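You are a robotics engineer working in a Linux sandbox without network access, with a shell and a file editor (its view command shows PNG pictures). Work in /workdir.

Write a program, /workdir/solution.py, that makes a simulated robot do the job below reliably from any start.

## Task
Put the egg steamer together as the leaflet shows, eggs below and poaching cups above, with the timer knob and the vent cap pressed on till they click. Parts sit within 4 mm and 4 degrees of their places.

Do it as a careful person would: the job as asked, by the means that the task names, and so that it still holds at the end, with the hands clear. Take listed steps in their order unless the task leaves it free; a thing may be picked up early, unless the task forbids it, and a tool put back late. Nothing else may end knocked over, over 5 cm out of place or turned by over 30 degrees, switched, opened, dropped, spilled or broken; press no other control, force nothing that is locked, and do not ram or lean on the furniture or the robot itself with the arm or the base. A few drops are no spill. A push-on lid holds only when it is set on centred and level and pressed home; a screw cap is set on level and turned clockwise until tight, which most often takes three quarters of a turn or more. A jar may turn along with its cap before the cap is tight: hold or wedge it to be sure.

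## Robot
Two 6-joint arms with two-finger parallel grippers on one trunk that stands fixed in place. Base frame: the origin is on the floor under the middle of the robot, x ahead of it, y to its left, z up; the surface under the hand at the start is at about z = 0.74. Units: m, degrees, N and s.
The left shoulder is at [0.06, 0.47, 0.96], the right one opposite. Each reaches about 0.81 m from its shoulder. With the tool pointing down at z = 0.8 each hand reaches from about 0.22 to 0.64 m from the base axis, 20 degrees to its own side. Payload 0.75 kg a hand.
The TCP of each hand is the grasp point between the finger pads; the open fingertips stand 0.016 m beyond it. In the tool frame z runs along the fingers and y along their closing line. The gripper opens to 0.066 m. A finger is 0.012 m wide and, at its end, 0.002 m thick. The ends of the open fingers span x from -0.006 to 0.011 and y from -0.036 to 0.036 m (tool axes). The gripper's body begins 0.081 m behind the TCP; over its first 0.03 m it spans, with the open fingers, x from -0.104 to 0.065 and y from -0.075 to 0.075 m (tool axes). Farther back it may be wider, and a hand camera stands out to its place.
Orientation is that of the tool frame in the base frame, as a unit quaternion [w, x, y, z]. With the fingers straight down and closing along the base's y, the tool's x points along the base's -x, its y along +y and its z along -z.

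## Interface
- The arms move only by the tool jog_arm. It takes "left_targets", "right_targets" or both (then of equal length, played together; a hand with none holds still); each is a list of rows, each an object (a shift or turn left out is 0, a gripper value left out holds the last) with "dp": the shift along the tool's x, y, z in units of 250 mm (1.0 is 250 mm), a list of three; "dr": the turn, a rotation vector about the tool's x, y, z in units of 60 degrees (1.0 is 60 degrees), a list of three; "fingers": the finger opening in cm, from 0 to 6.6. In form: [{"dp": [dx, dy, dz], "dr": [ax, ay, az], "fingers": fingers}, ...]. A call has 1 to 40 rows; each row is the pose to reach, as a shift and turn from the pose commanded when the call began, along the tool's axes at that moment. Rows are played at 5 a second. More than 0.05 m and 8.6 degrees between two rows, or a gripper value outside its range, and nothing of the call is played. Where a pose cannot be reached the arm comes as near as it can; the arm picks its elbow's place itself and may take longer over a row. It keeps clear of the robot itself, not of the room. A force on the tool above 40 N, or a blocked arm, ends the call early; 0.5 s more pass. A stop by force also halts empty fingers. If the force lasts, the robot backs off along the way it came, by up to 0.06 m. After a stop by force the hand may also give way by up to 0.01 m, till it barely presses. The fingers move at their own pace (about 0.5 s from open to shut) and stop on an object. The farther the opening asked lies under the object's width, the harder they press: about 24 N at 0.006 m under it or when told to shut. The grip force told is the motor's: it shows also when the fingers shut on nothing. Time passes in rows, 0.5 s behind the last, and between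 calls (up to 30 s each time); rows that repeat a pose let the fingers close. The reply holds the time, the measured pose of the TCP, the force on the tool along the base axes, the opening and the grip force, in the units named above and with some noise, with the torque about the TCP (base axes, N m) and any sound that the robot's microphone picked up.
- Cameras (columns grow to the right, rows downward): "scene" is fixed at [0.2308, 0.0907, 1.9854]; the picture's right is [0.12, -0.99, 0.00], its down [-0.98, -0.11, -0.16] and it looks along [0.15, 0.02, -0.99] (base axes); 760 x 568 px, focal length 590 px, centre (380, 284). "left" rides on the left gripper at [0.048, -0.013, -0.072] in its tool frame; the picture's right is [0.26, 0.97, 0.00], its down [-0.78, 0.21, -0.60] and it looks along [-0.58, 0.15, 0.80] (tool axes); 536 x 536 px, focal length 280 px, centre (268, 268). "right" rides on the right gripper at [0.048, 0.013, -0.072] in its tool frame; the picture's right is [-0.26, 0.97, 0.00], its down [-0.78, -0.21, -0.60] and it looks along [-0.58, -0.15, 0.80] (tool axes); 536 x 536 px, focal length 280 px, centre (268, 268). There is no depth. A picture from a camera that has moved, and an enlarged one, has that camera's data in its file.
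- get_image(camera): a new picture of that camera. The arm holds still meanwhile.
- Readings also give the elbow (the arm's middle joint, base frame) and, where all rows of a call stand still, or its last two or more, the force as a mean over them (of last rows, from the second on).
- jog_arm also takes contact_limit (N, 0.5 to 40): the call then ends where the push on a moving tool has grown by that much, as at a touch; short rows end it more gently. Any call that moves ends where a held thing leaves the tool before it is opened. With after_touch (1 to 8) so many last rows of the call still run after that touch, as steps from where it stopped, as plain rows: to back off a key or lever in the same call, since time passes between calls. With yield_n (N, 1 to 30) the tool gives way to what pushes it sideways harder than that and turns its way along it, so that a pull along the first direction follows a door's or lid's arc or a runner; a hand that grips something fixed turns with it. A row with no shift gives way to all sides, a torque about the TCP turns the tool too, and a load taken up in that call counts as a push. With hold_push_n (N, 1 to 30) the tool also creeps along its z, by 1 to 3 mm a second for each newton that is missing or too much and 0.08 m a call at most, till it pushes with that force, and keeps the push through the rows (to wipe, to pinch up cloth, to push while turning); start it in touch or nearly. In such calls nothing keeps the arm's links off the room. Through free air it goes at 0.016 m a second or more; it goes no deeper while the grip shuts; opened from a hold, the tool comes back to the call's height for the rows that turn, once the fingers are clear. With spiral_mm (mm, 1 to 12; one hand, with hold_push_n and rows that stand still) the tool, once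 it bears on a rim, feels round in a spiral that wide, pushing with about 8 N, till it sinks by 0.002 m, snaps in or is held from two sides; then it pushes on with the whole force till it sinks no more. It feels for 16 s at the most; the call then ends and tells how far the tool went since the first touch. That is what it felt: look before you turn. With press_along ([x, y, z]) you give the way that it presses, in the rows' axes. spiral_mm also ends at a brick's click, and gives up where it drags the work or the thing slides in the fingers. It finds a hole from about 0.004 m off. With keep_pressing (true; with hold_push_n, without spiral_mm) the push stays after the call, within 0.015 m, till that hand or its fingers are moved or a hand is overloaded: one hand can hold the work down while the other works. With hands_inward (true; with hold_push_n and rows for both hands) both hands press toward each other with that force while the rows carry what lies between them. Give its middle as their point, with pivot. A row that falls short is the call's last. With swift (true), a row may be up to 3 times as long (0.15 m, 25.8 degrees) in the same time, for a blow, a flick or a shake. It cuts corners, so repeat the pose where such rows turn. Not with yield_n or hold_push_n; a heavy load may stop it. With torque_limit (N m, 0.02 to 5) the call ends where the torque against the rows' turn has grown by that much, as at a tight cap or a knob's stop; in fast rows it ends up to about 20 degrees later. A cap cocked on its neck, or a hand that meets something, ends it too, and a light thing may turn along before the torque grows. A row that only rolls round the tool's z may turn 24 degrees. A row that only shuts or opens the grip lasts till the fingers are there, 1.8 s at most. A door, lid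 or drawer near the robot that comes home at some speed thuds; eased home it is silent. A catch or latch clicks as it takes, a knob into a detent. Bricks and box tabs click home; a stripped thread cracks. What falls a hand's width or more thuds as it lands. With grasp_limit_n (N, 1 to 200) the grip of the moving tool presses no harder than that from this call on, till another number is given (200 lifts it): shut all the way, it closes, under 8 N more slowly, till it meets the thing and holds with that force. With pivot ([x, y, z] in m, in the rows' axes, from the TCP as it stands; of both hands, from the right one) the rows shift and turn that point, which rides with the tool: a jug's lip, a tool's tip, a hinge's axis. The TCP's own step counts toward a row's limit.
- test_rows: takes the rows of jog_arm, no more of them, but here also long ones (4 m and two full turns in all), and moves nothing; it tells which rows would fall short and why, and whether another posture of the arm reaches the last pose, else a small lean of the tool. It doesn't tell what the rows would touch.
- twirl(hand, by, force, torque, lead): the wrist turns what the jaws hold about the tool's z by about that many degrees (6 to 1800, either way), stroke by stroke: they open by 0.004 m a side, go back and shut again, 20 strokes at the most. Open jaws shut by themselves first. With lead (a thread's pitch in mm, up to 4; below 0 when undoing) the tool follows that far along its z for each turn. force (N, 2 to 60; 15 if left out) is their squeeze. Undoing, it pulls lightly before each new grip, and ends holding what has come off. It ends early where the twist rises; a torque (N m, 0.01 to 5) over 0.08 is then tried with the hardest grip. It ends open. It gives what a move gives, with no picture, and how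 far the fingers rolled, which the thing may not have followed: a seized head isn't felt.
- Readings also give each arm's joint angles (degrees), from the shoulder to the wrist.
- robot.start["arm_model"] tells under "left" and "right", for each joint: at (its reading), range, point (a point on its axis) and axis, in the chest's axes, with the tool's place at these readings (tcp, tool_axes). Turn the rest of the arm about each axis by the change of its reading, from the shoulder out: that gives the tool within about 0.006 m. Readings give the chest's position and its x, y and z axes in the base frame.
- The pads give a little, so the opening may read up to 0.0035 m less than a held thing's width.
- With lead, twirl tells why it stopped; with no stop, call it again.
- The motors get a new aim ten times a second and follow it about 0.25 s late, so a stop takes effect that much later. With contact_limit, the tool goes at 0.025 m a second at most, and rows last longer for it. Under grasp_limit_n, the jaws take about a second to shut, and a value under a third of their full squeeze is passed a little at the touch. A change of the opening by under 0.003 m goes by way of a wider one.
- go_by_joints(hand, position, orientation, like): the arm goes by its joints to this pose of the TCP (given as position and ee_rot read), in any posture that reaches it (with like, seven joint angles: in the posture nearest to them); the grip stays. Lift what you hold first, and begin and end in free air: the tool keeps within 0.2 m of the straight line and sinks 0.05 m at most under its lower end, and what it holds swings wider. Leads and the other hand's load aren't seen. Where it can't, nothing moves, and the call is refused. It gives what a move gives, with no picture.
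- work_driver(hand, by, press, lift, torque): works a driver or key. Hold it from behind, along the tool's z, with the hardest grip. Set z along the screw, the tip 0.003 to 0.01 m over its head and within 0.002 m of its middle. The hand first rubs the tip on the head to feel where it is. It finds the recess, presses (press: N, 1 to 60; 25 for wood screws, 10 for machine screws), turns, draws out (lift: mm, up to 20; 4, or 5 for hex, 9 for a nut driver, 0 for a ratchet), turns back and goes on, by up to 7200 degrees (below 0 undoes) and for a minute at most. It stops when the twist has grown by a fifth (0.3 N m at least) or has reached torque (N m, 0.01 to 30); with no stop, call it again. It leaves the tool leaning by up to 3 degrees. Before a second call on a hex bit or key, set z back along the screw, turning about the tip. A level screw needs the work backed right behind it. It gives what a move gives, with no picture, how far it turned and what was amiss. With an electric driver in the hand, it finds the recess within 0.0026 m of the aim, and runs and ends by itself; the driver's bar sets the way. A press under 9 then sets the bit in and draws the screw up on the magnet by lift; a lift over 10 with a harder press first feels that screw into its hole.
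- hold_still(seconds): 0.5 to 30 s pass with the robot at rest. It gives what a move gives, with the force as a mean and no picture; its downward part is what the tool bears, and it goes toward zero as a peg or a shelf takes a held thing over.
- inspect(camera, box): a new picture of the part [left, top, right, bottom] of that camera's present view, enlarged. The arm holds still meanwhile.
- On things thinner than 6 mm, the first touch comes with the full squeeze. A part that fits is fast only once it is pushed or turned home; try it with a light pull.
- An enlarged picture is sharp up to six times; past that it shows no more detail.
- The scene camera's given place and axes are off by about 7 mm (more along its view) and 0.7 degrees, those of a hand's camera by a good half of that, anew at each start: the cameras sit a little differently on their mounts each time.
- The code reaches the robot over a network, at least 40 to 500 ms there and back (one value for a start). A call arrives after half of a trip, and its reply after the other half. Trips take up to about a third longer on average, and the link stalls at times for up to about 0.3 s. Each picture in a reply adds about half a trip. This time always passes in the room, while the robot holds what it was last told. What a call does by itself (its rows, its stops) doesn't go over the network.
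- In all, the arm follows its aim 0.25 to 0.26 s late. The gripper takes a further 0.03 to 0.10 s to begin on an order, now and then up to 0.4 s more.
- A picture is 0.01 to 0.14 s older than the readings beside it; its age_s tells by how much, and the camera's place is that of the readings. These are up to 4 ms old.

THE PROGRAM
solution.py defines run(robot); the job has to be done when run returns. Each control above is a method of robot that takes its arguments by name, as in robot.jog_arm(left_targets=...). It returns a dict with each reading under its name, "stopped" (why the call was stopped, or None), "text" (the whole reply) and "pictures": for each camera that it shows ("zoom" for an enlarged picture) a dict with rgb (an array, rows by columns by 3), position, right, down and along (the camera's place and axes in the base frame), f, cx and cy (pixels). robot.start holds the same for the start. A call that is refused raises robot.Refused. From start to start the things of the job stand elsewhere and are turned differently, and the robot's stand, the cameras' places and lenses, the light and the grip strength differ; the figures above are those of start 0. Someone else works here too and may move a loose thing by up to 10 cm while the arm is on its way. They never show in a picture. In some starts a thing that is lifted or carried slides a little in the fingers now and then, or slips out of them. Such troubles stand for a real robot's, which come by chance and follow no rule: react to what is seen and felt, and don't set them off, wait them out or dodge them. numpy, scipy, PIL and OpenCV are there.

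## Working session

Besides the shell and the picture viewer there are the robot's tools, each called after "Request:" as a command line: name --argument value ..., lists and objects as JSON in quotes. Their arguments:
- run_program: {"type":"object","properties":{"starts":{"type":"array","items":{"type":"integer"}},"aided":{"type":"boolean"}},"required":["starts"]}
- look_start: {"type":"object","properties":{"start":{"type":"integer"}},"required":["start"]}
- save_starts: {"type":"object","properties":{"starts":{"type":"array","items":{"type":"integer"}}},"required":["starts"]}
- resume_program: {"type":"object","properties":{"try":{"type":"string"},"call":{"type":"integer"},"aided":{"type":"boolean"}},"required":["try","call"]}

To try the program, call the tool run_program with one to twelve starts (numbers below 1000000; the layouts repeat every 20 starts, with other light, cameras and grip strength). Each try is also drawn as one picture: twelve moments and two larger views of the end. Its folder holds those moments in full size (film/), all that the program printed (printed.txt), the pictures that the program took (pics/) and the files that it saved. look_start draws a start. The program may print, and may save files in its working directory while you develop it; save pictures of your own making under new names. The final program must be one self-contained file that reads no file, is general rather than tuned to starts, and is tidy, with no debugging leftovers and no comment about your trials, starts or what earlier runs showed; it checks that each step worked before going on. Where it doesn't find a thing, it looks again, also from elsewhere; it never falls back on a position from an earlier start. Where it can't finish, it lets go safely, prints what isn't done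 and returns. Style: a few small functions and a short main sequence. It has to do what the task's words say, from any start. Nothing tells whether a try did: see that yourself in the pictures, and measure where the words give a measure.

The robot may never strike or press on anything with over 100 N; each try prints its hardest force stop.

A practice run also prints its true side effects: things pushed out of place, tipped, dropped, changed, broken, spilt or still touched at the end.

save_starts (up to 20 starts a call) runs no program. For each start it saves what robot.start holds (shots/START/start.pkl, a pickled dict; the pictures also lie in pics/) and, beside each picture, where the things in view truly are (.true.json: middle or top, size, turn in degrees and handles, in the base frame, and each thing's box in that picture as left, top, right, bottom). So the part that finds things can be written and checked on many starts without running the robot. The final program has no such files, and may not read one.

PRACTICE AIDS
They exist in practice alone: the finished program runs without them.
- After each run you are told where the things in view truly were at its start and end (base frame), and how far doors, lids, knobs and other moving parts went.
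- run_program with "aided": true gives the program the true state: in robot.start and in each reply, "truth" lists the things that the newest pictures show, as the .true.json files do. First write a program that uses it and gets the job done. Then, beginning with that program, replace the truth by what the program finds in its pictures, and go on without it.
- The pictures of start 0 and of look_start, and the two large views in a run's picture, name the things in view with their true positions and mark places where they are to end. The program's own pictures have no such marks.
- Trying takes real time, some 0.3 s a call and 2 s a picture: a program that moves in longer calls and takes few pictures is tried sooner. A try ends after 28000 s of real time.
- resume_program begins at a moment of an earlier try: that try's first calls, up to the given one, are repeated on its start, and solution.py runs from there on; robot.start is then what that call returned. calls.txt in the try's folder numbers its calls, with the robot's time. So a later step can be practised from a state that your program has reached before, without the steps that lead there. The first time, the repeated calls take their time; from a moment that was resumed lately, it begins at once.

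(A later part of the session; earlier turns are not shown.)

```bash
cd /workdir; cat dev/g_sight.py dev/i_bench.py
```

```text
# ---------------------------------------------------------------- the cameras

class Eyes:
    """Takes pictures and gives them the calibrated places of their cameras."""

    def __init__(self, robot, arms):
        self.robot, self.arms = robot, {arm.side: arm for arm in arms}
        self.whole = {name: View(picture) for name, picture in robot.start["pictures"].items()}
        self.scene = self.whole["scene"].told

    def place(self, camera):
        return self.scene if camera == "scene" else self.arms[camera].tool() @ self.arms[camera].lens()

    def view(self, camera, points=None):
        """A new picture, enlarged to these points; None if they are out of sight."""
        whole, frame = self.whole[camera], None
        whole.pose = self.place(camera)
        if points is not None:
            pixels = whole.project(points)
            if whole.holds(pixels).mean() < 0.25:
                return None
            low, high = np.maximum(pixels.min(0), 0), np.minimum(pixels.max(0), whole.size)
            size = np.clip(high - low, whole.size.max() / 6, whole.size)
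            corner = np.clip((low + high - size) / 2, 0, whole.size - size)
            frame = np.r_[corner, corner + size].round().astype(int).tolist() if (size < 0.85 * whole.size).any() else None
        reply = self.robot.inspect(camera=camera, box=frame) if frame else self.robot.get_image(camera=camera)
        view = View(reply["pictures"]["zoom" if frame else camera])
        view.camera, view.pose = camera, whole.pose
        view.slack = np.eye(3) * (0.3 if camera == "scene" else 2)
        for side, arm in self.arms.items():
            view.blockers += [(fingers_shape(round(arm.opening)), arm.tool())] if side == camera else arm.bodies()
        return view


def ball(centre, radius):
    return centre + np.vstack([circle(radius * np.cos(a), 8, radius * np.sin(a)) for a in (-1, 0, 1)])


def base_misfits(arm, errors, sightings, base):
    """How far the base, as seen from each posture, lies from where it stands, in sigmas."""
    lens, misfits = arm.lens(errors), []
    centre = shift(35, 0, 50)
    for q, seen in sightings:
        expected = inv(arm.tool(q, errors) @ lens) @ base.pose @ centre
        sight = (seen @ centre)[:3, 3]
        miss = (sight - expected[:3, 3]) @ swing(UP, sight)[:3, :3]
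        misfits += [miss / np.hypot(0.25, norm(sight) * np.array([0.0008, 0.0008, 0.002])),
                    to_twist(inv(expected) @ seen)[3:] / 0.12]
    return np.concatenate(misfits)


def slopes(function, x):
    value = function(x)
    return value, np.array([(function(x + 0.01 * step) - value) / 0.01 for step in np.eye(len(x))]).T


def solve_errors(arm, sightings, base):
    """Robust least squares for the arm's errors; returns each sighting's worst misfit."""
    for _ in range(3):
        misfits, rates = slopes(lambda errors: base_misfits(arm, errors, sightings, base), arm.errors)
        weights = np.ones(len(misfits))
        for _ in range(5):
            step = np.linalg.solve(rates.T @ (rates * weights[:, None]) + np.diag(ERROR_SPREAD ** -2.0),
                                   -rates.T @ (weights * misfits) - arm.errors / ERROR_SPREAD ** 2)
            worst = np.abs(misfits + rates @ step).reshape(-1, 6).max(1)
            weights = np.repeat(1 / (1 + (worst / 3) ** 4), 6)
        arm.errors = arm.errors + step
        if np.abs(step).max() < 1:
            break
    return worst


def viewpoints(arm, base, things, count):
    """Postures as unlike as can be from which the hand's camera sees the base, in a short tour."""
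    random, postures = np.random.default_rng(0), []
    marks = apply(base.pose, np.vstack([circle(91, 10, 65), [(162, 62, 34), (162, -62, 34)]]))
    ahead = heading(base.middle - arm.foot[:3, 3])
    while len(postures) < 12 * count:
        around, steep, distance, nod, aside, roll = random.uniform([-80, 10, 170, -24, -15, -150], [80, 55, 420, -8, 15, 150])
        camera = (shift(marks.mean(0)) @ rot_z(ahead + around) @ rot_y(180 - steep) @ shift(0, 0, -distance)
                  @ rot_z(90 + roll * random.uniform()) @ turn([nod, aside, 0]))
        pose = camera @ inv(arm.mount)
        q, local = arm.postures(pose), apply(inv(camera), marks)
        if not within_limits(q) or q[2] < 32 or (np.abs(local[:, :2]) > 0.85 * local[:, 2:]).any():
            continue
        hand = apply(pose, hand_shape(OPEN).skin)
        if hand[:, 2].min() > max(thing.skin[:, 2].max() for thing in things if thing.kind != "leaflet") + 35:
            if hand[:, 0].max() < base.middle[0] + 70:
                postures.append(q)
    postures, scale = np.array(postures), np.array([12, 25, 35, 30, 25, 70])
    chosen = [np.argmin(norm((postures - postures.mean(0)) / scale, axis=1))]
    while len(chosen) < count:
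        chosen.append(np.argmax(norm((postures[:, None] - postures[chosen]) / scale, axis=2).min(1)))
    tour = [chosen.pop(0)]
    while chosen:
        chosen.sort(key=lambda k: np.abs(postures[k] - postures[tour[-1]]).max())
        tour.append(chosen.pop(0))
    return postures[tour]


def sight_base(view, base, things, doubt):
    """The base's pose as a hand's camera sees it, or None. doubt is the pointing error to allow for."""
    eye = view.pose[:3, 3]
    fit = Fit("base", base.pose, [view], [40, 40, 40, 8, 8, 8], without(things, base))
    fits = []
    for _, pose in [(0, base.pose)] + fit.slides(doubt / 57 * (norm(base.middle - eye) + 130), 5):
        turned = moved(base.pose, to_twist(swing(base.pose[:3, 3] - eye, pose[:3, 3] - eye)), eye)
        fits.append(fit.branch(turned).refine(*(14, 10)[:2 * (doubt > 2)], 7, 4, 2))
    fit = best_of(fits).search(6).shake((4, 0, 0), (0, 4, 0), (0, 0, 5))
    return inv(view.pose) @ fit.pose if fit.score > 0.4 else None


def calibrate(eyes, arm, base, things):
    """Finds the arm's joint and camera errors by looking at the base from many postures."""
    sightings, misfits = [], []
    for q in [*viewpoints(arm, base, things, 11), None]:
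        if q is None:
            take_posture(arm, PARK, things)
        else:
            travel(arm, q, things)
        doubt = (9, 8, 5, 3, 2)[min(len(sightings), 4)]
        view = eyes.view(arm.side, np.vstack([base.skin[::5] + offset for offset in circle(8 + 9 * doubt, 4)]))
        seen = view and sight_base(view, base, things, doubt)
        if seen is not None:
            sightings.append((arm.joints, seen))
            misfits = solve_errors(arm, sightings, base)
    if np.sum(np.less(misfits, 4)) < 8:
        raise Setback(f"the {arm.side} hand's camera does not see the base where it should")


# ---------------------------------------------------------------- keeping track of the parts

KIT = {"tier": 1, "rack": 1, "lid": 1, "ring": 1, "beaker": 1, "cup": 4, "cap": 1, "knob": 1, "egg": 5}
LEAST_SCORE = {"base": 0.4, "tier": 0.45, "rack": 0.33, "lid": 0.28, "ring": 0.14, "beaker": 0.3, "cup": 0.27,
               "cap": 0.35, "knob": 0.35, "egg": 0.35}
LOOKOUTS = np.array([[waist, 15, 85, 0, 105, 0] for waist in (0, -45)], float)
NOWHERE = shift(0, 0, -1000)


class Bench:
    """The arms, the cameras, and what they know to be on the table."""

    def __init__(self, robot):
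        self.arms = [Arm(robot, side) for side in ("left", "right")]
        self.arms[0].other, self.arms[1].other = self.arms[::-1]
        self.eyes = Eyes(robot, self.arms)
        self.base = Thing("base", NOWHERE)
        self.things = [Thing("trunk", np.eye(4)), Thing("clutter", np.eye(4)), self.base]
        self.tried = []  # tool poses that did not get the present part seated

    def park(self):
        for arm in sorted(self.arms, key=lambda arm: -arm.tool()[1, 3] * arm.outward):
            take_posture(arm, PARK, self.things)

    def views(self, points, first="scene"):
        cameras = sorted(("scene", "left", "right"), key=lambda camera: camera != first)
        return [view for camera in cameras if (view := self.eyes.view(camera, points))]

    def surveys(self):
        """Looks at the table with the fixed camera and then with each hand from above."""
        yield Survey(self.eyes.view("scene"))
        for arm in self.arms:
            for posture in LOOKOUTS:
                take_posture(arm, posture, self.things)
                yield Survey(self.eyes.view(arm.side))
            self.park()
        yield Survey(self.eyes.view("scene"))

    def move(self, thing, pose):
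        """Notes a new pose; the base takes the seated parts along."""
        if thing is self.base:
            for rider in self.things:
                rider.pose = pose @ inv(thing.pose) @ rider.pose if rider.seated else rider.pose
        thing.pose = pose

    def find_base(self):
        """Finds the base and levels the fixed camera on it; everything else is measured against the two."""
        for survey in self.surveys():
            for spot in survey.spots("base")[:4]:
                view = self.eyes.view("scene", ball(spot, 185))
                fit = view and identify("base", spot, [view], [])
                if fit and fit.score > 0.55:
                    level = moved(np.eye(4), to_twist(swing(fit.pose[:3, 2], UP)), self.eyes.scene[:3, 3])
                    level = shift(0, 0, TABLE - (level @ fit.pose)[2, 3]) @ level
                    self.eyes.scene, self.base.pose = level @ self.eyes.scene, level @ fit.pose
                    return self.park()
        raise Setback("the base is not to be seen")

    def take_stock(self):
        """Places the furniture, and each part at its likeliest spot until it is looked at closely."""
        survey = Survey(self.eyes.view("scene"))
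        self.things = without(self.things, *of_kind(self.things, "clutter"))
        for kind, (count, x) in FURNITURE.items():
            fits = [identify(kind, [x, y, TABLE], [survey.view], self.things) for y in range(-500, 501, 125)]
            for _ in range(count):
                self.things.append(Thing(kind, best_of(f for f in fits if vacant(kind, f.middle, self.things)).pose))
        for kind, count in KIT.items():
            spots = survey.spots(kind)
            for _ in range(count):
                poses = (resting(kind, spot, np.eye(4), self.things) for spot in spots if vacant(kind, spot, self.things))
                self.things.append(Thing(kind, next(poses, NOWHERE)))

    def locate(self, thing, survey):
        """Looks closely for a part where it was, then where the survey suggests."""
        kind = thing.kind
        others = [other for other in without(self.things, thing) if not (other.seated and thing is self.base)]
        for spot in itertools.chain([] if thing.pose is NOWHERE else [thing.middle], survey.candidates(kind, others)):
            views = self.views(ball(spot, thing.shape.radius + 25), survey.view.camera)
            fit = views and identify(kind, spot, views, others)
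            if (fit and fit.score > LEAST_SCORE[kind] and survey.likeness(kind, [fit.middle])[0] > 0.02
                    and vacant(kind, fit.middle, of_kind(others, kind))):
                return self.move(thing, fit.pose)
        self.move(thing, NOWHERE)

    def review(self, wanted):
        """With the arms parked, follows up whatever has moved; searches on while a wanted kind is missing."""
        loose = [thing for thing in of_kind(self.things, "base", *KIT) if not thing.seated]
        for survey in self.surveys():
            for thing in loose:
                if thing.pose is NOWHERE or self.has_moved(thing, survey.view):
                    self.locate(thing, survey)
                thing.glimpse = self.glimpse(thing, survey.view) if survey.view.camera == "scene" else None
            loose = [thing for thing in loose if thing.pose is NOWHERE]
            if not of_kind(loose, "base", wanted):
                return self.park()
        raise Setback(f"the {loose[0].kind} is not to be seen")

    def glimpse(self, thing, view):
        fit = Fit(thing.kind, thing.pose, [view], [4, 4, 0.1, 0.1, 0.1, 1], without(self.things, thing)).refine(3, 2)
        return fit.score, fit.middle

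    def has_moved(self, thing, view):
        if thing.glimpse is None:
            return True
        score, middle = self.glimpse(thing, view)
        return score < 0.7 * thing.glimpse[0] or norm(middle - thing.glimpse[1]) > 2.5

    def steamer_views(self, support, part, first="scene"):
        """Views of the steamer and a part over it, lined up on the base and on what will bear the part."""
        anchors = [self.base] + without([support], self.base)
        views = self.views(np.vstack([thing.skin[::3] + offset for thing in anchors + [part]
                                      for offset in circle(14, 4)]), first)
        for anchor in anchors:
            fit = Fit(anchor.kind, anchor.pose, views, [2, 2, 0.05, 0.03, 0.03, 2], without(self.things, anchor))
            fit = best_of([fit.branch(fit.pose).refine(*reaches) for reaches in ((4, 3, 2), (16, 9, 5, 3, 2))])
            if fit.score < LEAST_SCORE[anchor.kind] * 0.7:
                raise Setback(f"the {anchor.kind} is not where it was")
            self.move(anchor, fit.pose)
            for view, drift, weights in zip(views, fit.drifts, fit.drift_weights):
                view.pose = shift(-view.across(fit.middle) @ drift) @ view.pose
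                view.slack = np.linalg.inv(weights) + 0.04 * np.eye(3)
        return views

    def refit(self, thing, views, spread=(4, 4, 4, 5, 5, 5)):
        """Measures a part that is about where it is thought to be; tells whether it was there."""
        fit = Fit(thing.kind, thing.pose, views, spread, without(self.things, thing))
        fit = best_of([fit.search(8), fit.branch(fit.pose).refine(24, 14, 8, 4, 2)]).shake((7, 0, 0), (0, 7, 0))
        if fit.score > LEAST_SCORE[thing.kind]:
            thing.pose = fit.pose
        return thing.pose is fit.pose

    def confirm(self, thing, arm):
        """Measures a part with the hand that is about to touch it."""
        expected, view = thing.middle, self.eyes.view(arm.side, ball(thing.middle, thing.shape.radius + 20))
        if not (view and self.refit(thing, [view], (3, 3, 2, 0.5, 0.5, 0.5))) or norm(thing.middle - expected) > 8:
            thing.glimpse = None
            raise Setback(f"the {thing.kind} is not where it was")
```

```bash
cd /workdir; cat dev/d_vision.py dev/h_find.py dev/z_debug.py
```

```text
# ---------------------------------------------------------------- fitting shapes to pictures

class View:
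    """A picture with its camera. blockers are (shape, pose) pairs that may stand in the way."""

    def __init__(self, picture):
        left, _, right = np.linalg.svd(np.c_[picture["right"], picture["down"], picture["along"]])
        self.told = shift(1000 * np.array(picture["position"]))
        self.told[:3, :3] = left @ right
        self.pose = self.told
        self.focal = picture["f"]
        self.centre = np.array([picture["cx"], picture["cy"]]) - 0.5
        self.rgb = cv2.GaussianBlur(np.float32(picture["rgb"]), (0, 0), 0.8) + 8
        self.size = np.array(self.rgb.shape[1::-1])
        self.camera, self.blockers = None, []
        self.slack = np.eye(3) * 1e-4  # covariance of the camera's place

    def project(self, points):
        local = apply(inv(self.pose), points)
        return self.centre + self.focal * local[..., :2] / np.maximum(local[..., 2:], 1)

    def ray(self, pixel):
        return self.pose[:3, :3] @ np.r_[(pixel - self.centre) / self.focal, 1]

    def on_level(self, pixel, z):
        ray = self.ray(pixel)
        return self.pose[:3, 3] + ray * (z - self.pose[2, 3]) / ray[2]

    def scale(self, point):
        """Pixels per mm at a point."""
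        return self.focal / max(apply(inv(self.pose), point)[2], 20)

    def across(self, point):
        """The matrix that keeps what lies across the line of sight to a point."""
        sight = unit(point - self.pose[:3, 3])
        return np.eye(3) - np.outer(sight, sight)

    def holds(self, pixels, border=3):
        return ((pixels > border) & (pixels < self.size - 1 - border)).all(-1)

    def colours(self, pixels):
        pixels = np.float32(pixels)
        return cv2.remap(self.rgb, pixels[..., 0], pixels[..., 1], cv2.INTER_LINEAR,
                         borderMode=cv2.BORDER_REPLICATE)

    def visible(self, shape, pose, others=(), rough=False):
        """The edge rows of a shape that neither it nor the blockers nor these other things hide."""
        eye = apply(inv(pose), self.pose[:3, 3])
        rows = shape.outline(eye, rough)
        rows = rows[self.holds(self.project(apply(pose, rows[:, :3])))]
        rows = rows[~shape.hides(rows[:, :3], eye)]
        for other, place in self.blockers + [(thing.shape, thing.pose) for thing in others]:
            into = inv(place) @ pose
            start, end = apply(into, [shape.centre, eye]) - other.centre
            share = np.clip(start @ (start - end) / norm(start - end) ** 2, 0, 1)
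            if not other.clear and norm(start + share * (end - start)) < shape.radius + other.radius:
                rows = rows[~other.hides(apply(into, rows[:, :3]), apply(into, eye), 1.0)]
        return rows

    def normals(self, rows, pose):
        """Pixels and outward picture normals of edge rows."""
        points = apply(pose, rows[:, :3])
        pixels = self.project(points)
        tangents = unit(self.project(points + 0.05 * rows[:, 3:6] @ pose[:3, :3].T) - pixels)
        outward = self.project(points + 0.05 * rows[:, 6:9] @ pose[:3, :3].T) - pixels
        normals = tangents[:, ::-1] * [1, -1]
        return pixels, normals * np.where((normals * outward).sum(1) < 0, -1, 1)[:, None]

    def match(self, rows, pose, reach):
        """For each edge row: its normal, the offset of the likeliest edge, and that edge's weight."""
        pixels, normals = self.normals(rows, pose)
        stride = max(reach / 10, 1)
        steps = stride * np.arange(-min(reach, 10) - 3, min(reach, 10) + 4)
        probes = pixels[:, None] + normals[:, None] * steps[:, None]
        aside = normals[:, None, ::-1] * [1, -1]
        profile = sum(self.colours(probes + k * aside) for k in (-1.7, 0, 1.7)) / 3
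        root, log = 10 * np.sqrt(profile), np.log(profile)
        slope = norm(root[:, 3:-1] - root[:, 1:-3], axis=2) / np.sqrt(stride)
        strength = edge_strength(slope, log[:, :-4] - log[:, 4:], rows[:, None, 9:12])
        before, here, after = slope[:, :-2], slope[:, 1:-1], slope[:, 2:]
        strength = np.where((here > before) & (here >= after), strength[:, 1:-1], 0)
        offsets = steps[3:-3] + 0.5 * stride * (before - after) / np.minimum(before - 2 * here + after, -1e-6)
        best = np.arange(len(rows)), (strength * np.exp(-(steps[3:-3] / reach) ** 2)).argmax(1)
        return normals, np.clip(offsets[best], -reach - 1, reach + 1), strength[best]

    def jacobian(self, points, normals, pivot):
        """Motion along the normals for a shift and a turn (about pivot) of the points."""
        local = apply(inv(self.pose), points)
        pull = np.c_[normals, -(normals * local[:, :2]).sum(1) / local[:, 2]] * self.focal / local[:, 2:]
        pull = pull @ self.pose[:3, :3].T
        return np.c_[pull, np.radians(np.cross(points - pivot, pull))]


def edge_strength(slope, step, cue):
    agrees = np.where(np.any(cue, axis=-1), np.clip((step * cue).sum(-1), 0, 1), 1)
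    return agrees * slope ** 2 / (slope ** 2 + 16)


def moved(pose, twist, pivot):
    return shift(pivot + twist[:3]) @ turn(twist[3:]) @ shift(-pivot) @ pose


class Fit:
    """Fits a part's edges to views. spread is the prior's sigma: shift along and turn about x, y, z."""

    def __init__(self, kind, pose, views, spread, others=()):
        self.kind, self.shape, self.views, self.others = kind, SHAPES[kind], views, others
        self.pose = self.prior = pose
        self.spread = np.array(spread, float)
        self.rough = False
        self.drifts = np.zeros((len(views), 3))
        self.scores = np.zeros(len(views))
        self.counts = np.zeros(len(views))
        self.drift_weights = np.zeros((len(views), 3, 3))

    @property
    def middle(self):
        return apply(self.pose, [0, 0, MIDDLE[self.kind]])

    @property
    def score(self):
        return np.average(self.scores, weights=self.counts + 1e-6)

    def departure(self):
        before = apply(self.prior, [0, 0, MIDDLE[self.kind]])
        return np.r_[self.middle - before, to_twist(self.pose @ inv(self.prior))[3:]]

    def step(self, outlines, reach):
        """One Gauss-Newton step for the pose and for each view's drift.

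        A drift along the line of sight stands for an error in the part's apparent size.
        """
        firmness = (reach / 2) ** 3 if len(self.views) > 1 else 1e6
        blocks = [np.diag(1 / self.spread ** 2)]
        for view in self.views:
            across, depth_doubt = view.across(self.middle), 0.4 * view.focal / view.scale(self.middle) / self.shape.radius
            blocks.append(firmness * across @ np.linalg.inv(view.slack) @ across
                          + (reach / 2) ** 3 * (np.eye(3) - across) / depth_doubt ** 2)
        normal = block_diag(*blocks)
        pull = -normal @ np.r_[self.departure(), self.drifts.ravel()]
        for i, (view, rows) in enumerate(zip(self.views, outlines)):
            slots = np.r_[0:6, 6 + 3 * i:9 + 3 * i]
            self.counts[i], self.scores[i] = len(rows), 0
            if len(rows) >= 8:
                pose = shift(self.drifts[i]) @ self.pose
                normals, offsets, strength = view.match(rows, pose, reach)
                noise = np.hypot(0.5, 0.1 * view.scale(self.middle))
                self.scores[i] = np.sum(strength * np.exp(-0.5 * (offsets / max(noise, 0.2 * reach)) ** 2)) / (len(rows) + 10)
                weights = strength / (1 + (offsets / max(0.7 * reach - 0.6, 1.5 * noise)) ** 2) ** 2 / noise ** 2
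                rates = view.jacobian(apply(pose, rows[:, :3]), normals, self.middle)
                rates = np.c_[rates, rates[:, :3]]
                normal[np.ix_(slots, slots)] += rates.T @ (rates * weights[:, None])
                pull[slots] += rates.T @ (weights * offsets)
            self.drift_weights[i] = normal[np.ix_(slots[6:], slots[6:])]
        normal[:6, :6] += 0.004 * np.eye(6)
        if self.rough or self.kind not in SYMMETRY:
            normal[3:6, 3:6] += 1e4 * np.outer(self.pose[:3, 2], self.pose[:3, 2])
        change = np.linalg.solve(normal, pull)
        self.pose = moved(self.pose, change[:6], self.middle)
        self.drifts += change[6:].reshape(-1, 3)

    def refine(self, *reaches):
        for reach in reaches:
            outlines = [view.visible(self.shape, self.pose, self.others, self.rough) for view in self.views]
            self.step(outlines, reach)
            self.step(outlines, reach)
        return self

    def branch(self, pose, rough=None):
        other = Fit(self.kind, self.prior, self.views, self.spread, self.others)
        other.pose, other.drifts = pose, self.drifts.copy()
        other.rough = self.rough if rough is None else rough
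        return other

    def slides(self, radius, count):
        """The likeliest shifts across the first view, within radius: (score, pose) pairs."""
        view = self.views[0]
        rows = view.visible(self.shape, self.pose, self.others, self.rough)
        if len(rows) < 8:
            return [(0, self.pose)]
        rows = rows[::len(rows) // 110 + 1]
        pixels, normals = view.normals(rows, self.pose)
        pitch = max(1.5, radius * view.scale(self.middle) / 16)
        axis = pitch * np.arange(-16, 17)
        axis = axis[np.abs(axis) < radius * view.scale(self.middle) + pitch]
        grid = np.stack(np.meshgrid(axis, axis), -1).reshape(-1, 1, 2)
        inner, outer = (view.colours(pixels + grid + s * (0.5 * pitch + 0.7) * normals) for s in (-1, 1))
        slope = 10 * norm(np.sqrt(inner) - np.sqrt(outer), axis=2)
        votes = edge_strength(slope, np.log(inner / outer), rows[:, 9:12]).mean(1).reshape(len(axis), -1)
        votes = np.where(votes >= cv2.dilate(votes, np.ones((3, 3))), votes, 0).ravel()
        centre, found = view.project(self.middle), []
        for best in np.argsort(-votes)[:count]:
            offset = (view.ray(centre + grid[best, 0]) - view.ray(centre)) * view.focal / view.scale(self.middle)
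            ray, weights = unit(view.ray(centre + grid[best, 0])), 1 / self.spread[:3] ** 2
            offset -= ray * ((weights * ray) @ offset) / ((weights * ray) @ ray)
            found.append((votes[best], shift(offset) @ self.pose))
        return found

    def search(self, radius, count=3):
        """The best fit within radius of the present pose."""
        reach = int(np.clip(0.3 * radius * self.views[0].scale(self.middle), 4, 12))
        poses = [self.pose] + [pose for _, pose in self.slides(radius, count)]
        return best_of([self.branch(pose).refine(reach, reach // 2 + 1, 2) for pose in poses]).refine(3, 2)

    def shake(self, *jolts):
        """Leaves a false optimum, if this is one, by trying these turns about the part's own axes."""
        best, pivot = self, UP * MIDDLE[self.kind]
        for _ in range(3):
            tried = best_of([best.branch(best.pose @ moved(np.eye(4), np.r_[0, 0, 0, jolt] * sign, pivot)).refine(12, 6, 4, 2)
                             for jolt in jolts for sign in (-1, 1)])
            if tried.score < best.score + 0.01:
                break
            best = tried
        return best


def best_of(fits):
    return max(fits, key=lambda fit: fit.score)


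# ---------------------------------------------------------------- finding the parts

# How each part shows from above: the least and greatest radius of its outline, the circle (radius, height
# over its middle) on which its colour is taken, and that colour against the wood as log R/G, log B/G, log sum.
LOOKS = {
    "base": ((86, 92), (87, 15), (-0.21, 0.23, 0.5)), "rack": ((73, 77), (25, -3), (-0.23, 0.32, -0.6)),
    "tier": ((88, 93), (74, 0), (-0.24, 0.26, 0.65)), "ring": ((80, 87), (84, 0), (-0.16, 0.23, -0.2)),
    "lid": ((82, 92), (62, -10), (-0.23, 0.3, 0.15)), "egg": ((20, 29), (14, 0), (0.13, -0.05, 0.05)),
    "cup": ((17, 27), (9, 0), (0.58, 0.24, -0.65)), "beaker": ((18, 32), (9, 15), (-0.55, 0.56, -0.5)),
    "cap": ((12, 17), (6, 0), (0.67, 0.23, -0.1)), "knob": ((15, 21), (9, 0), (-0.24, 0.35, -0.65)),
}
FURNITURE = {"leaflet": (1, 740), "tray": (1, 400), "board": (2, 490)}  # how many, and about how far ahead
LYING = {"egg": 95, "cup": 81, "beaker": 88, "cap": 90, "knob": 90}  # the tilt of a part on its side
LARGE = ("tier", "base", "rack", "lid", "ring")
WORKTOP = np.stack(np.meshgrid(np.arange(200.0, 800, 2), np.arange(-720.0, 720, 2), [TABLE], indexing="ij"), -1)[:, :, 0]


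def of_kind(things, *kinds):
    return [thing for thing in things if thing.kind in kinds]


def tints(colours):
    return np.log(np.stack([colours[..., 0] / colours[..., 1], colours[..., 2] / colours[..., 1], colours.sum(-1)], -1))


def attitudes(kind):
    """The ways in which a part may rest, as turns about its middle."""
    if kind in FURNITURE:
        return [rot_z(angle) for angle in range(-8, 9, 4)]
    leans = {"egg": (50, 95), "cup": (25, 85), "beaker": (89,), "cap": (30, 90), "knob": (25, 90)}.get(kind, ())
    return ([rot_z(angle) for angle in range(0, SYMMETRY.get(kind, 1), 9 if kind == "base" else 18)]
            + [turn(polar(lean, angle)) for lean in leans for angle in range(0, 360, 90 if lean < 60 else 60)])


def resting(kind, spot, attitude, things):
    """The pose of a part let down over this spot until it meets the table or a board, if these are near."""
    pose = shift(spot[0], spot[1], TABLE) @ attitude
    if kind in (*FURNITURE, "base"):
        return pose
    pose = pose @ shift(0, 0, -MIDDLE[kind])
    pose[2, 3] += TABLE - apply(pose, SHAPES[kind].skin)[:, 2].min()
    poses = [shift(0, 0, z) @ pose for z in (0, BOARD, 12.5, 22)]
    pose = poses[np.argmax(gaps(poses, SHAPES[kind].skin, of_kind(things, *FURNITURE)).min(1) > -3)]
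    above = spot[2] - apply(pose, UP * MIDDLE[kind])[2]
    return shift(0, 0, above * (above > 20)) @ pose


class Survey:
    """A camera's picture of the table, and the places in it where a part may be."""

    def __init__(self, view):
        self.view = view
        samples = WORKTOP[50:250:4, 135:585:4]
        self.wood = np.median(self.tints(samples)[view.holds(view.project(samples))], axis=0)

    def tints(self, points):
        return tints(self.view.colours(self.view.project(points)))

    def likeness(self, kind, middles):
        """How well the colour at these places suits the part, from 0 to 1."""
        _, (radius, z), tint = LOOKS[kind]
        seen = np.median(self.tints(np.array(middles)[:, None] + circle(radius, 16, z)), axis=1) - self.wood
        spread = np.array([0.06, 0.1, 0.45]) + np.array([0.4, 0.15, 0.9]) * abs(tint[0])
        return 1 / (1 + (((seen - tint) / spread) ** 2).sum(1) ** 2 / 6)

    def roundness(self, kind, plan):
        """For each point of a level plan, how much of an outline of the part's size runs round it."""
        (least, greatest), _, _ = LOOKS[kind]
        picture = cv2.GaussianBlur(self.tints(plan) * np.float32([200, 100, 40]), (0, 0), 0.8)
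        along_x, along_y = np.gradient(picture, axis=(0, 1))
        votes = np.zeros(plan.shape[:2], np.float32)
        for way in np.float32(circle(1, 24)[:12, :2]):
            slope = np.maximum(norm(way[0] * along_x + way[1] * along_y, axis=2)
                               - norm(way[1] * along_x - way[0] * along_y, axis=2), 0)
            for side in (-1, 1):
                steps = {tuple(np.int32(np.round(side * way * r / 2))) for r in range(least, greatest + 1)}
                best = np.max([np.roll(slope, step, (0, 1)) for step in steps], axis=0)
                votes += np.log(0.1 + best ** 2 / (best ** 2 + 10)) / 24
        return np.exp(2 * cv2.GaussianBlur(votes, (0, 0), 1)) * self.view.holds(self.view.project(plan))

    def spots(self, kind):
        """The places where the part may be, the likeliest first."""
        plan = WORKTOP + UP * (MIDDLE[kind] + 5)
        votes = self.roundness(kind, plan + UP * LOOKS[kind][1][1])
        peaks = (votes > 0) & (votes >= cv2.dilate(votes, np.ones((15, 15))))
        return plan[peaks][np.argsort(-votes[peaks] * self.likeness(kind, plan[peaks]))[:60]]

    def candidates(self, kind, things):
        """The likeliest free spots on the table and then, for a small part, those on the large ones."""
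        spots, large = self.spots(kind), of_kind(things, *LARGE)
        free = [spot for spot in spots if vacant(kind, spot, things)]
        yield from free[:2]
        if kind not in LARGE:
            perches = [self.perch(kind, spot, large) for spot in spots[:12] if not vacant(kind, spot, large)]
            yield from [spot for spot in perches if vacant(kind, spot, without(things, *large))][:3]
        yield from free[2:4]

    def perch(self, kind, spot, things):
        """Where the line of sight to a spot comes down on these things."""
        points = spot + np.arange(260, -1, -3)[:, None] * unit(self.view.pose[:3, 3] - spot)
        clear = gaps([shift(point) for point in points], circle(12, 6, -0.8 * MIDDLE[kind]), things).min(1) > 1
        return points[-1 if clear.all() else clear.argmin()]


def vacant(kind, spot, things):
    """Whether a part's middle can be at this spot for the known things."""
    for thing in things:
        apart = norm((spot - thing.middle)[:2])
        if kind == thing.kind and apart < SHAPES[kind].radius:
            return False
        if kind in LOOKS and thing.kind in LOOKS and apart < 0.6 * LOOKS[kind][0][0] + LOOKS[thing.kind][0][0]:
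            return False
    return True


def identify(kind, spot, views, things):
    """The best fit of a thing near a spot, whichever way it rests."""
    def starts(spot):
        spread = [30, 30, 0.1, 0.01, 0.01, 20] if kind in FURNITURE else [20, 20, 6, 20, 20, 20]
        return [Fit(kind, resting(kind, spot, attitude, things), views, spread, things) for attitude in attitudes(kind)]

    fits = starts(spot)
    if kind in FURNITURE:
        return best_of([fit.search(75) for fit in fits])
    if kind in LARGE:
        middle = fits[0].branch(fits[0].pose, rough=True).search(28).middle
        fits = sorted((fit.refine(20, 12, 6) for fit in starts(middle)), key=lambda fit: fit.score)
        return best_of([fit.refine(10, 5, 3, 2) for fit in fits[-3:]]).shake((6, 0, 0), (0, 6, 0))
    fits = sorted((fit.branch(fit.pose, rough=True).refine(36, 20, 10) for fit in fits), key=lambda fit: fit.score)
    best = best_of([fit.branch(fit.pose, rough=False).refine(20, 12, 6, 4, 2) for fit in fits[-3:]])
    if kind == "egg" or tilt(best.pose) > 60:
        best = best.shake((180, 0, 0))
    return best.shake((15, 0, 0), (0, 15, 0)).refine(4, 2)




# ================================================================ development only
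import pickle,time,traceback,builtins,copy
np.set_printoptions(precision=1,suppress=True,linewidth=200)
OUT=open('out.txt','w');DBG=dict(t=0,n=0,truth=None,bench=None,k=0,pic=0)
def say(*a): builtins.print('%6.1f'%DBG['t'],*a,file=OUT,flush=True)
def print(*a):
    say('PRINT',*a)
    if not str(a[0]).startswith('Setback'): builtins.print(*a)
KIND={'steamer base':'base','egg rack':'rack','brown egg':'egg','steam ring':'ring','poaching tier':'tier','poaching cup':'cup','domed lid':'lid','water beaker':'beaker','vent cap':'cap'}
class Spy:
    def __init__(s,r): s.r=r;s.start=r.start;s.Refused=r.Refused
    def __getattr__(s,name):
        def f(**k):
            r=getattr(s.r,name)(**k);DBG['n']+=1;DBG['t']=r.get('time',DBG['t'])
            if r.get('pictures'):
                DBG['pic']+=1
                if k.get('camera')=='scene' and r.get('truth'): DBG['truth']=r['truth']
            extra=[l for l in r['text'].split('\n') if l and not l.startswith(('time','left_','right_','chest')) and 'joints allow a turn' not in l]
            if name not in('inspect','get_image') and (extra or r['stopped']): say('   TEXT',DBG['n'],name,extra,r['stopped'])
            return r
        return f
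def true_base():
    t=[t for t in DBG['truth'] or [] if 'base' in t['name']]
    if t: DBG['tb']=shift(t[0]['centre'][0]*1000,t[0]['centre'][1]*1000,740)@rot_z(t[0]['yaw'])@shift(-35.5,0,0)
    return DBG.get('tb')
def versus(kind,pose):
    T=[t for t in DBG['truth'] or [] if KIND.get(t['name'])==kind];tb=true_base()
    if not T or tb is None: return ''
    c=apply(tb@inv(DBG['bench'].base.pose)@pose,SHAPES[kind].centre);t=min(T,key=lambda t:norm(np.array(t['centre'])*1000-c))
    return 'err %s tilt %.1f/%s'%(c-np.array(t['centre'])*1000,tilt(pose),t.get('tilt'))
def snap(tag,views,thing,pose=None):
    pose=thing.pose if pose is None else pose;ims=[];DBG['k']+=1;b=DBG['bench']
    for v in views:
        im=np.uint8(np.clip(v.rgb-8,0,255))[:,:,::-1].copy()
        for t,P,col in [(b.base,b.base.pose,(255,200,0)),(thing,pose,(0,255,0))]:
            for p in v.project(apply(P,v.visible(t.shape,P,without(b.things,t))[:,:3])): cv2.circle(im,tuple(map(int,p*16)),14,col,-1,cv2.LINE_AA,4)
        s=480/max(im.shape);im=cv2.resize(im,None,fx=s,fy=s,interpolation=cv2.INTER_AREA);o=np.zeros((480,480,3),np.uint8);o[:im.shape[0],:im.shape[1]]=im[:480,:480];ims.append(o)
    if ims: cv2.imwrite('d%03d_%s_%s.jpg'%(DBG['k'],tag,thing.kind),np.hstack(ims))
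    return 'd%03d'%DBG['k']
def state():
    b=DBG['bench'];return dict(things=[(t.kind,t.pose,t.seated) for t in b.things],q=[a.joints for a in b.arms],errors=[a.errors for a in b.arms],opening=[a.opening for a in b.arms],scene=b.eyes.scene,truth=DBG['truth'],call=DBG['n'],t=DBG['t'],tried=list(b.tried),
        load=[(b.things.index(a.load),a.grasp) if a.load else None for a in b.arms])
LOG=open('log.pkl','wb')
def log(**k): pickle.dump(k,LOG);LOG.flush()
def hook(owner,name):
    def deco(f):
        old=owner[name] if isinstance(owner,dict) else getattr(owner,name)
        new=lambda *a,**k:f(old,*a,**k)
        owner.__setitem__(name,new) if isinstance(owner,dict) else setattr(owner,name,new)
    return deco
GL=globals()
@hook(Eyes,'view')
def _(old,s,*a):
    v=old(s,*a)
    if v: v.id=DBG['pic'];log(what='view',id=v.id,camera=v.camera,pose=v.pose,focal=v.focal,centre=v.centre,**state())
    return v
@hook(Fit,'shake')
def _(old,s,*a): DBG['fit']=old(s,*a);return DBG['fit']
@hook(GL,'identify')
def _(old,kind,spot,views,things):
    f=old(kind,spot,views,things)
    if kind not in FURNITURE: say('  identify',kind,f.middle,'%.2f'%f.score,(100*f.scores).round(),versus(kind,f.pose),[v.id for v in views],snap('id',views,Thing(kind,f.pose)) if DBG.get('begun') or f.score<LEAST_SCORE[kind]*1.2 else '')
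    return f
@hook(Bench,'refit')
def _(old,s,thing,views,*a):
    p=thing.pose;r=old(s,thing,views,*a);f=DBG['fit']
    say('  refit',thing.kind,r,'%.2f'%f.score,(100*f.scores).round(),'moved',f.departure(),versus(thing.kind,f.pose) if len(views)>1 else '',[v.id for v in views],snap('refit',views,thing,f.pose));return r
@hook(Bench,'steamer_views')
def _(old,s,support,*a):
    p,p2=s.base.pose,inv(s.base.pose)@support.pose;V=old(s,support,*a)
    say('  anchor base',to_twist(inv(p)@s.base.pose)[[0,1,5]],support.kind,to_twist(inv(s.base.pose)@support.pose)[[0,1,5]],'drift',*[s.eyes.place(v.camera)[:3,3]-v.pose[:3,3] for v in V]);return V
@hook(Arm,'land')
def _(old,s,pose,point,*a,**k):
    n=DBG['n']
    try: old(s,pose,point,*a,**k)
    finally: say('  land',DBG['n']-n,'miss',apply(s.tool(),point)-apply(pose,point),'q',s.joints.round())
@hook(Arm,'sink_to')
def _(old,s,pose): old(s,pose);say('  sunk',(s.tool()-pose)[:3,3],'F',s.reply[s.side+'_contact_force'])
@hook(Arm,'give')
def _(old,s,f,p): g=old(s,f,p);say('  give',g,'tip',apply(s.tool(),p),'F',s.reply[s.side+'_contact_force']);return g
@hook(Arm,'grip')
def _(old,s,o,**k): old(s,o,**k);say('  grip',o,'->%.1f'%s.opening,s.reply[s.side+'_finger_force'])
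@hook(GL,'aim')
def _(old,b,arm,stop): g=old(b,arm,stop);say('  aim miss',(arm.load.pose-g)[:3,3],to_twist(arm.load.pose@inv(g))[3:]);return g
@hook(GL,'withdraw')
def _(old,arm): say('  withdraw from',arm.tool()[:3,3],'F',arm.reply[arm.side+'_contact_force']);old(arm)
@hook(GL,'pick')
def _(old,b,thing,leg):
    DBG['begun']=1;log(what='pick',**state());say('PICK',thing.kind,leg.arm.side,thing.middle.round(),'tilt %.0f lean %.0f'%(tilt(thing.pose),180-tilt(leg.first)),'call',DBG['n'],'cpu %.0f'%time.process_time());old(b,thing,leg)
@hook(GL,'place')
def _(old,b,leg):
    say('PLACE',leg.arm.load.kind,'seat' if leg.stop.support else 'rest',leg.stop.pose[:3,3].round(),'tilt %.0f lean %.0f'%(tilt(leg.stop.pose),180-tilt(leg.last)),'call',DBG['n']);old(b,leg)
@hook(GL,'check_seats')
def _(old,b,kind):
    DBG['mis']=[];r=old(b,kind)
    if DBG['mis']: say('CHECK',kind,r,np.array(DBG['mis'][len(SEATS[kind][1])::len(SEATS[kind][1])+1]))
    return r
@hook(GL,'misfit')
def _(old,t,seat):
    m=old(t,seat);DBG['mis'].append(m)
    if len(DBG['mis'])%(len(SEATS[t.kind][1])+1)==0: say('  misfit',to_twist(inv(seat.pose)@t.pose)[:3],'tilt %.1f'%tilt(inv(seat.pose)@t.pose))
    return m
@hook(GL,'calibrate')
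def _(old,eyes,arm,*a): old(eyes,arm,*a);say('calibrated',arm.side,arm.errors)
def final_truth(b):
    b.eyes.view('scene');tb=true_base()
    for t in DBG['truth'] or []:
        if t['name'] in KIND: say('TRUE',KIND[t['name']],apply(inv(tb),np.array(t['centre'])*1000)-SHAPES[KIND[t['name']]].centre*[0,0,1],'tilt',t.get('tilt'),'yaw',round(t['yaw']-heading(tb[:3,0])))
@hook(Bench,'__init__')
def _(old,s,r): DBG['bench']=s;old(s,r)
@hook(GL,'run')
def _(old,robot):
    log(what='start',start={k:v for k,v in robot.start.items()})
    try: old(Spy(robot));final_truth(DBG['bench'])
    except Exception: say(traceback.format_exc());builtins.print(traceback.format_exc()[-300:])
    say('END cpu',time.process_time())
```

```bash
cd /workdir; for r in runs/018_start*; do [ -d $r ] && tail -1 $r/out.txt && wc -l $r/calls.txt && ls $r/pics | wc -l; done; cat tmp/ed.py; cat tmp/lg.sh tmp/tw.sh; cat tmp/p3.py; cat tmp/p1.py; nproc; df -h . | tail -1
```

```text
2588.3 END cpu 537.881693679
1396 runs/018_start22/calls.txt
1280
2383.7 END cpu 564.01496602
1234 runs/018_start24/calls.txt
1152
2309.9 END cpu 412.996425462
1262 runs/018_start25/calls.txt
1128
2545.1 END cpu 576.166488331
1320 runs/018_start27/calls.txt
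1190
import os
os.chdir('/workdir/dev')
def sub(f,a,b):
    s=open(f).read();assert s.count(a)==1,(f,a,s.count(a));open(f,'w').write(s.replace(a,b))
def cut(f,a,b,new):
    s=open(f).read();i=s.index(a);j=s.index(b,i+1) if b else len(s);open(f,'w').write(s[:i]+new+s[j:])
#!/bin/bash
grep -v "joints allow a turn about the tool's z of: \[[-0-9., ]*\]\"\] None" /workdir/runs/$1/out.txt | grep -E "${2:-PICK|PLACE|CHECK|PRINT|TEXT|Error|File|END}" | sed -E "s/\"(left|right) joints allow[^\"]*\",? ?//; s/  +/ /g; s/\[ /[/g" | cut -c1-${3:-170}
#!/bin/bash
# tw.sh RUN t0 t1 [drop-regex] [width]: log lines in a time window
awk -v a=$2 -v b=$3 '$1+0>=a && $1+0<=b' /workdir/runs/$1/out.txt | grep -vE "${4:-anchor}" | sed -E 's/  +/ /g; s/\[ /[/g' | cut -c1-${5:-150}
from p1 import *
b=bench_of(30);t=max(of_kind(b.things,'egg'),key=lambda t:t.middle[0]);oth=without(b.things,*of_kind(b.things,'egg','beaker','knob','rack'));names=[x.kind for x in oth]+['T'];a=b.arms[0]
pr=subdivided(EGG_PROFILE,.6);C=polar(pr[:,:1],np.arange(0,360,2),pr[:,1:]).reshape(-1,3);tg=np.gradient(pr,axis=0);N=unit(polar(tg[:,1:],np.arange(0,360,2),-tg[:,:1]).reshape(-1,3))
def quality(H):
    P=apply(inv(H),C);n=N@H[:3,:3];back=15.5-P[:,2];k=(back>0)&(P[:,0]>-2.3-.36*back)&(P[:,0]<8.2+.21*back);P,n,back=P[k],n[k],back[k]
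    i=(P[:,1]-.085*back).argmax();j=(-P[:,1]-.085*back).argmax();return max(angle_between(P[i]-P[j],n[i]),angle_between(P[j]-P[i],n[j])),P[i,1]-P[j,1]-.085*(back[i]+back[j])
for h,depth in ((29,14),(32,15),(35,11),(35,15),(40,11),(40,15),(43,12)):
    s=''
    for skew in (0,10,20,30,40,50):
        H=np.array([rot_z(sp)@shift(0,0,h)@turn([sk,0,0])@rot_y(l)@shift(-2.4,0,-depth) for sk in(skew,-skew) for sp in range(0,360,9) for l in range(90,271,3)]);T=t.pose@H
        u=within_limits(a.postures(T),.3);w=quality(H[u][0])[1];g=gaps(T[u],hand_shape(round(w)+5).skin,oth);i=g.min(1).argmax();s+=' | %d: %4.1f a%2.0f w%.0f'%(skew,g[i].min(),*quality(H[u][i]))
    print(h,depth,s)
from data import *
KN=pickle.load(open('knobs.pkl','rb'))
class B: pass
def bench_of(n):
    d=Data(n);b=B();b.arms=d.arms;b.tried=[]
    for a,e in zip(d.arms,d.P[-1]['errors']): a.errors=e
    b.things=[Thing('trunk',np.eye(4))]+[Thing(*f) for f in pickle.load(open(f'furn{n}.pkl','rb'))]+[Thing(k,p) for k,p in pickle.load(open(f'fine{n}.pkl','rb')) if k not in FURNITURE]
    b.base=of_kind(b.things,'base')[0];return b
def why(b,thing,pose):
    k=thing.kind;tools=(pose@spins(k)@holds(k)[:,None]);oth=without(b.things,thing);out=f'\n   {k} at {pose[:3,3].round()} tilt {tilt(pose):.0f} head {heading(pose[:3,2]):.0f}:'
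    for a in b.arms:
        c=strain(a,tools,1);u=np.isfinite(c);out+=f' {a.side} {u.sum()}'
        if u.any():
            g=hand_gaps(tools[u],opening_for(k),oth);i=g.min(1).argmax();out+=f" best gap {g[i].min():.1f} {([t.kind for t in oth]+['T'])[g[i].argmin()]}"
            c[u]+=crowding(tools[u],k,oth,1);ok=np.isfinite(c).any(1);out+=' leans '+','.join('%d'%round(np.degrees(np.arctan2(-h[0,2],-h[2,2]))) for h in holds(k)[ok])
    return out
def lean(T): return 180-tilt(T)
if __name__=='__main__':
  for n in map(int,sys.argv[1:]):
    b=bench_of(n);s='';t0=time.time();legs=0
    for kind in SEATS:
        s+=f' {kind}:'
        for it in range(14):
            loose=[t for t in of_kind(b.things,kind) if not t.seated]
            if not loose: break
            free=[x for x in seats(kind,b.things) if all(norm((x.pose-t.pose)[:3,3])>15 for t in of_kind(b.things,kind))]
            free=[hardest_seat(b,kind)]
            try: r=next_route(b,loose,free)
            except Setback as e: s+=" FAIL "+str(e)+why(b,loose[0],loose[0].pose)+why(b,loose[0],free[0].pose)+'\n';loose[0].pose=free[0].pose;loose[0].seated=True;continue
            L=r.legs[0];legs+=1;s+=' %s%s%d/%d%s'%('['+r.thing.kind+']' if r.thing.kind!=kind else '',L.arm.side[0],lean(L.first),lean(L.last),'=%.0f'%(r.cost-6) if L.stop.support else '~' if tilt(L.stop.pose)>9 else '>')
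            s+='' if r.margin==1 else '(m%s)'%r.margin;r.thing.pose=L.stop.pose;r.thing.seated=L.stop.support is not None
    print(n,legs,round(time.time()-t0),s,flush=True)
2
/dev/vda        252G  4.1G   78G   5% /
```

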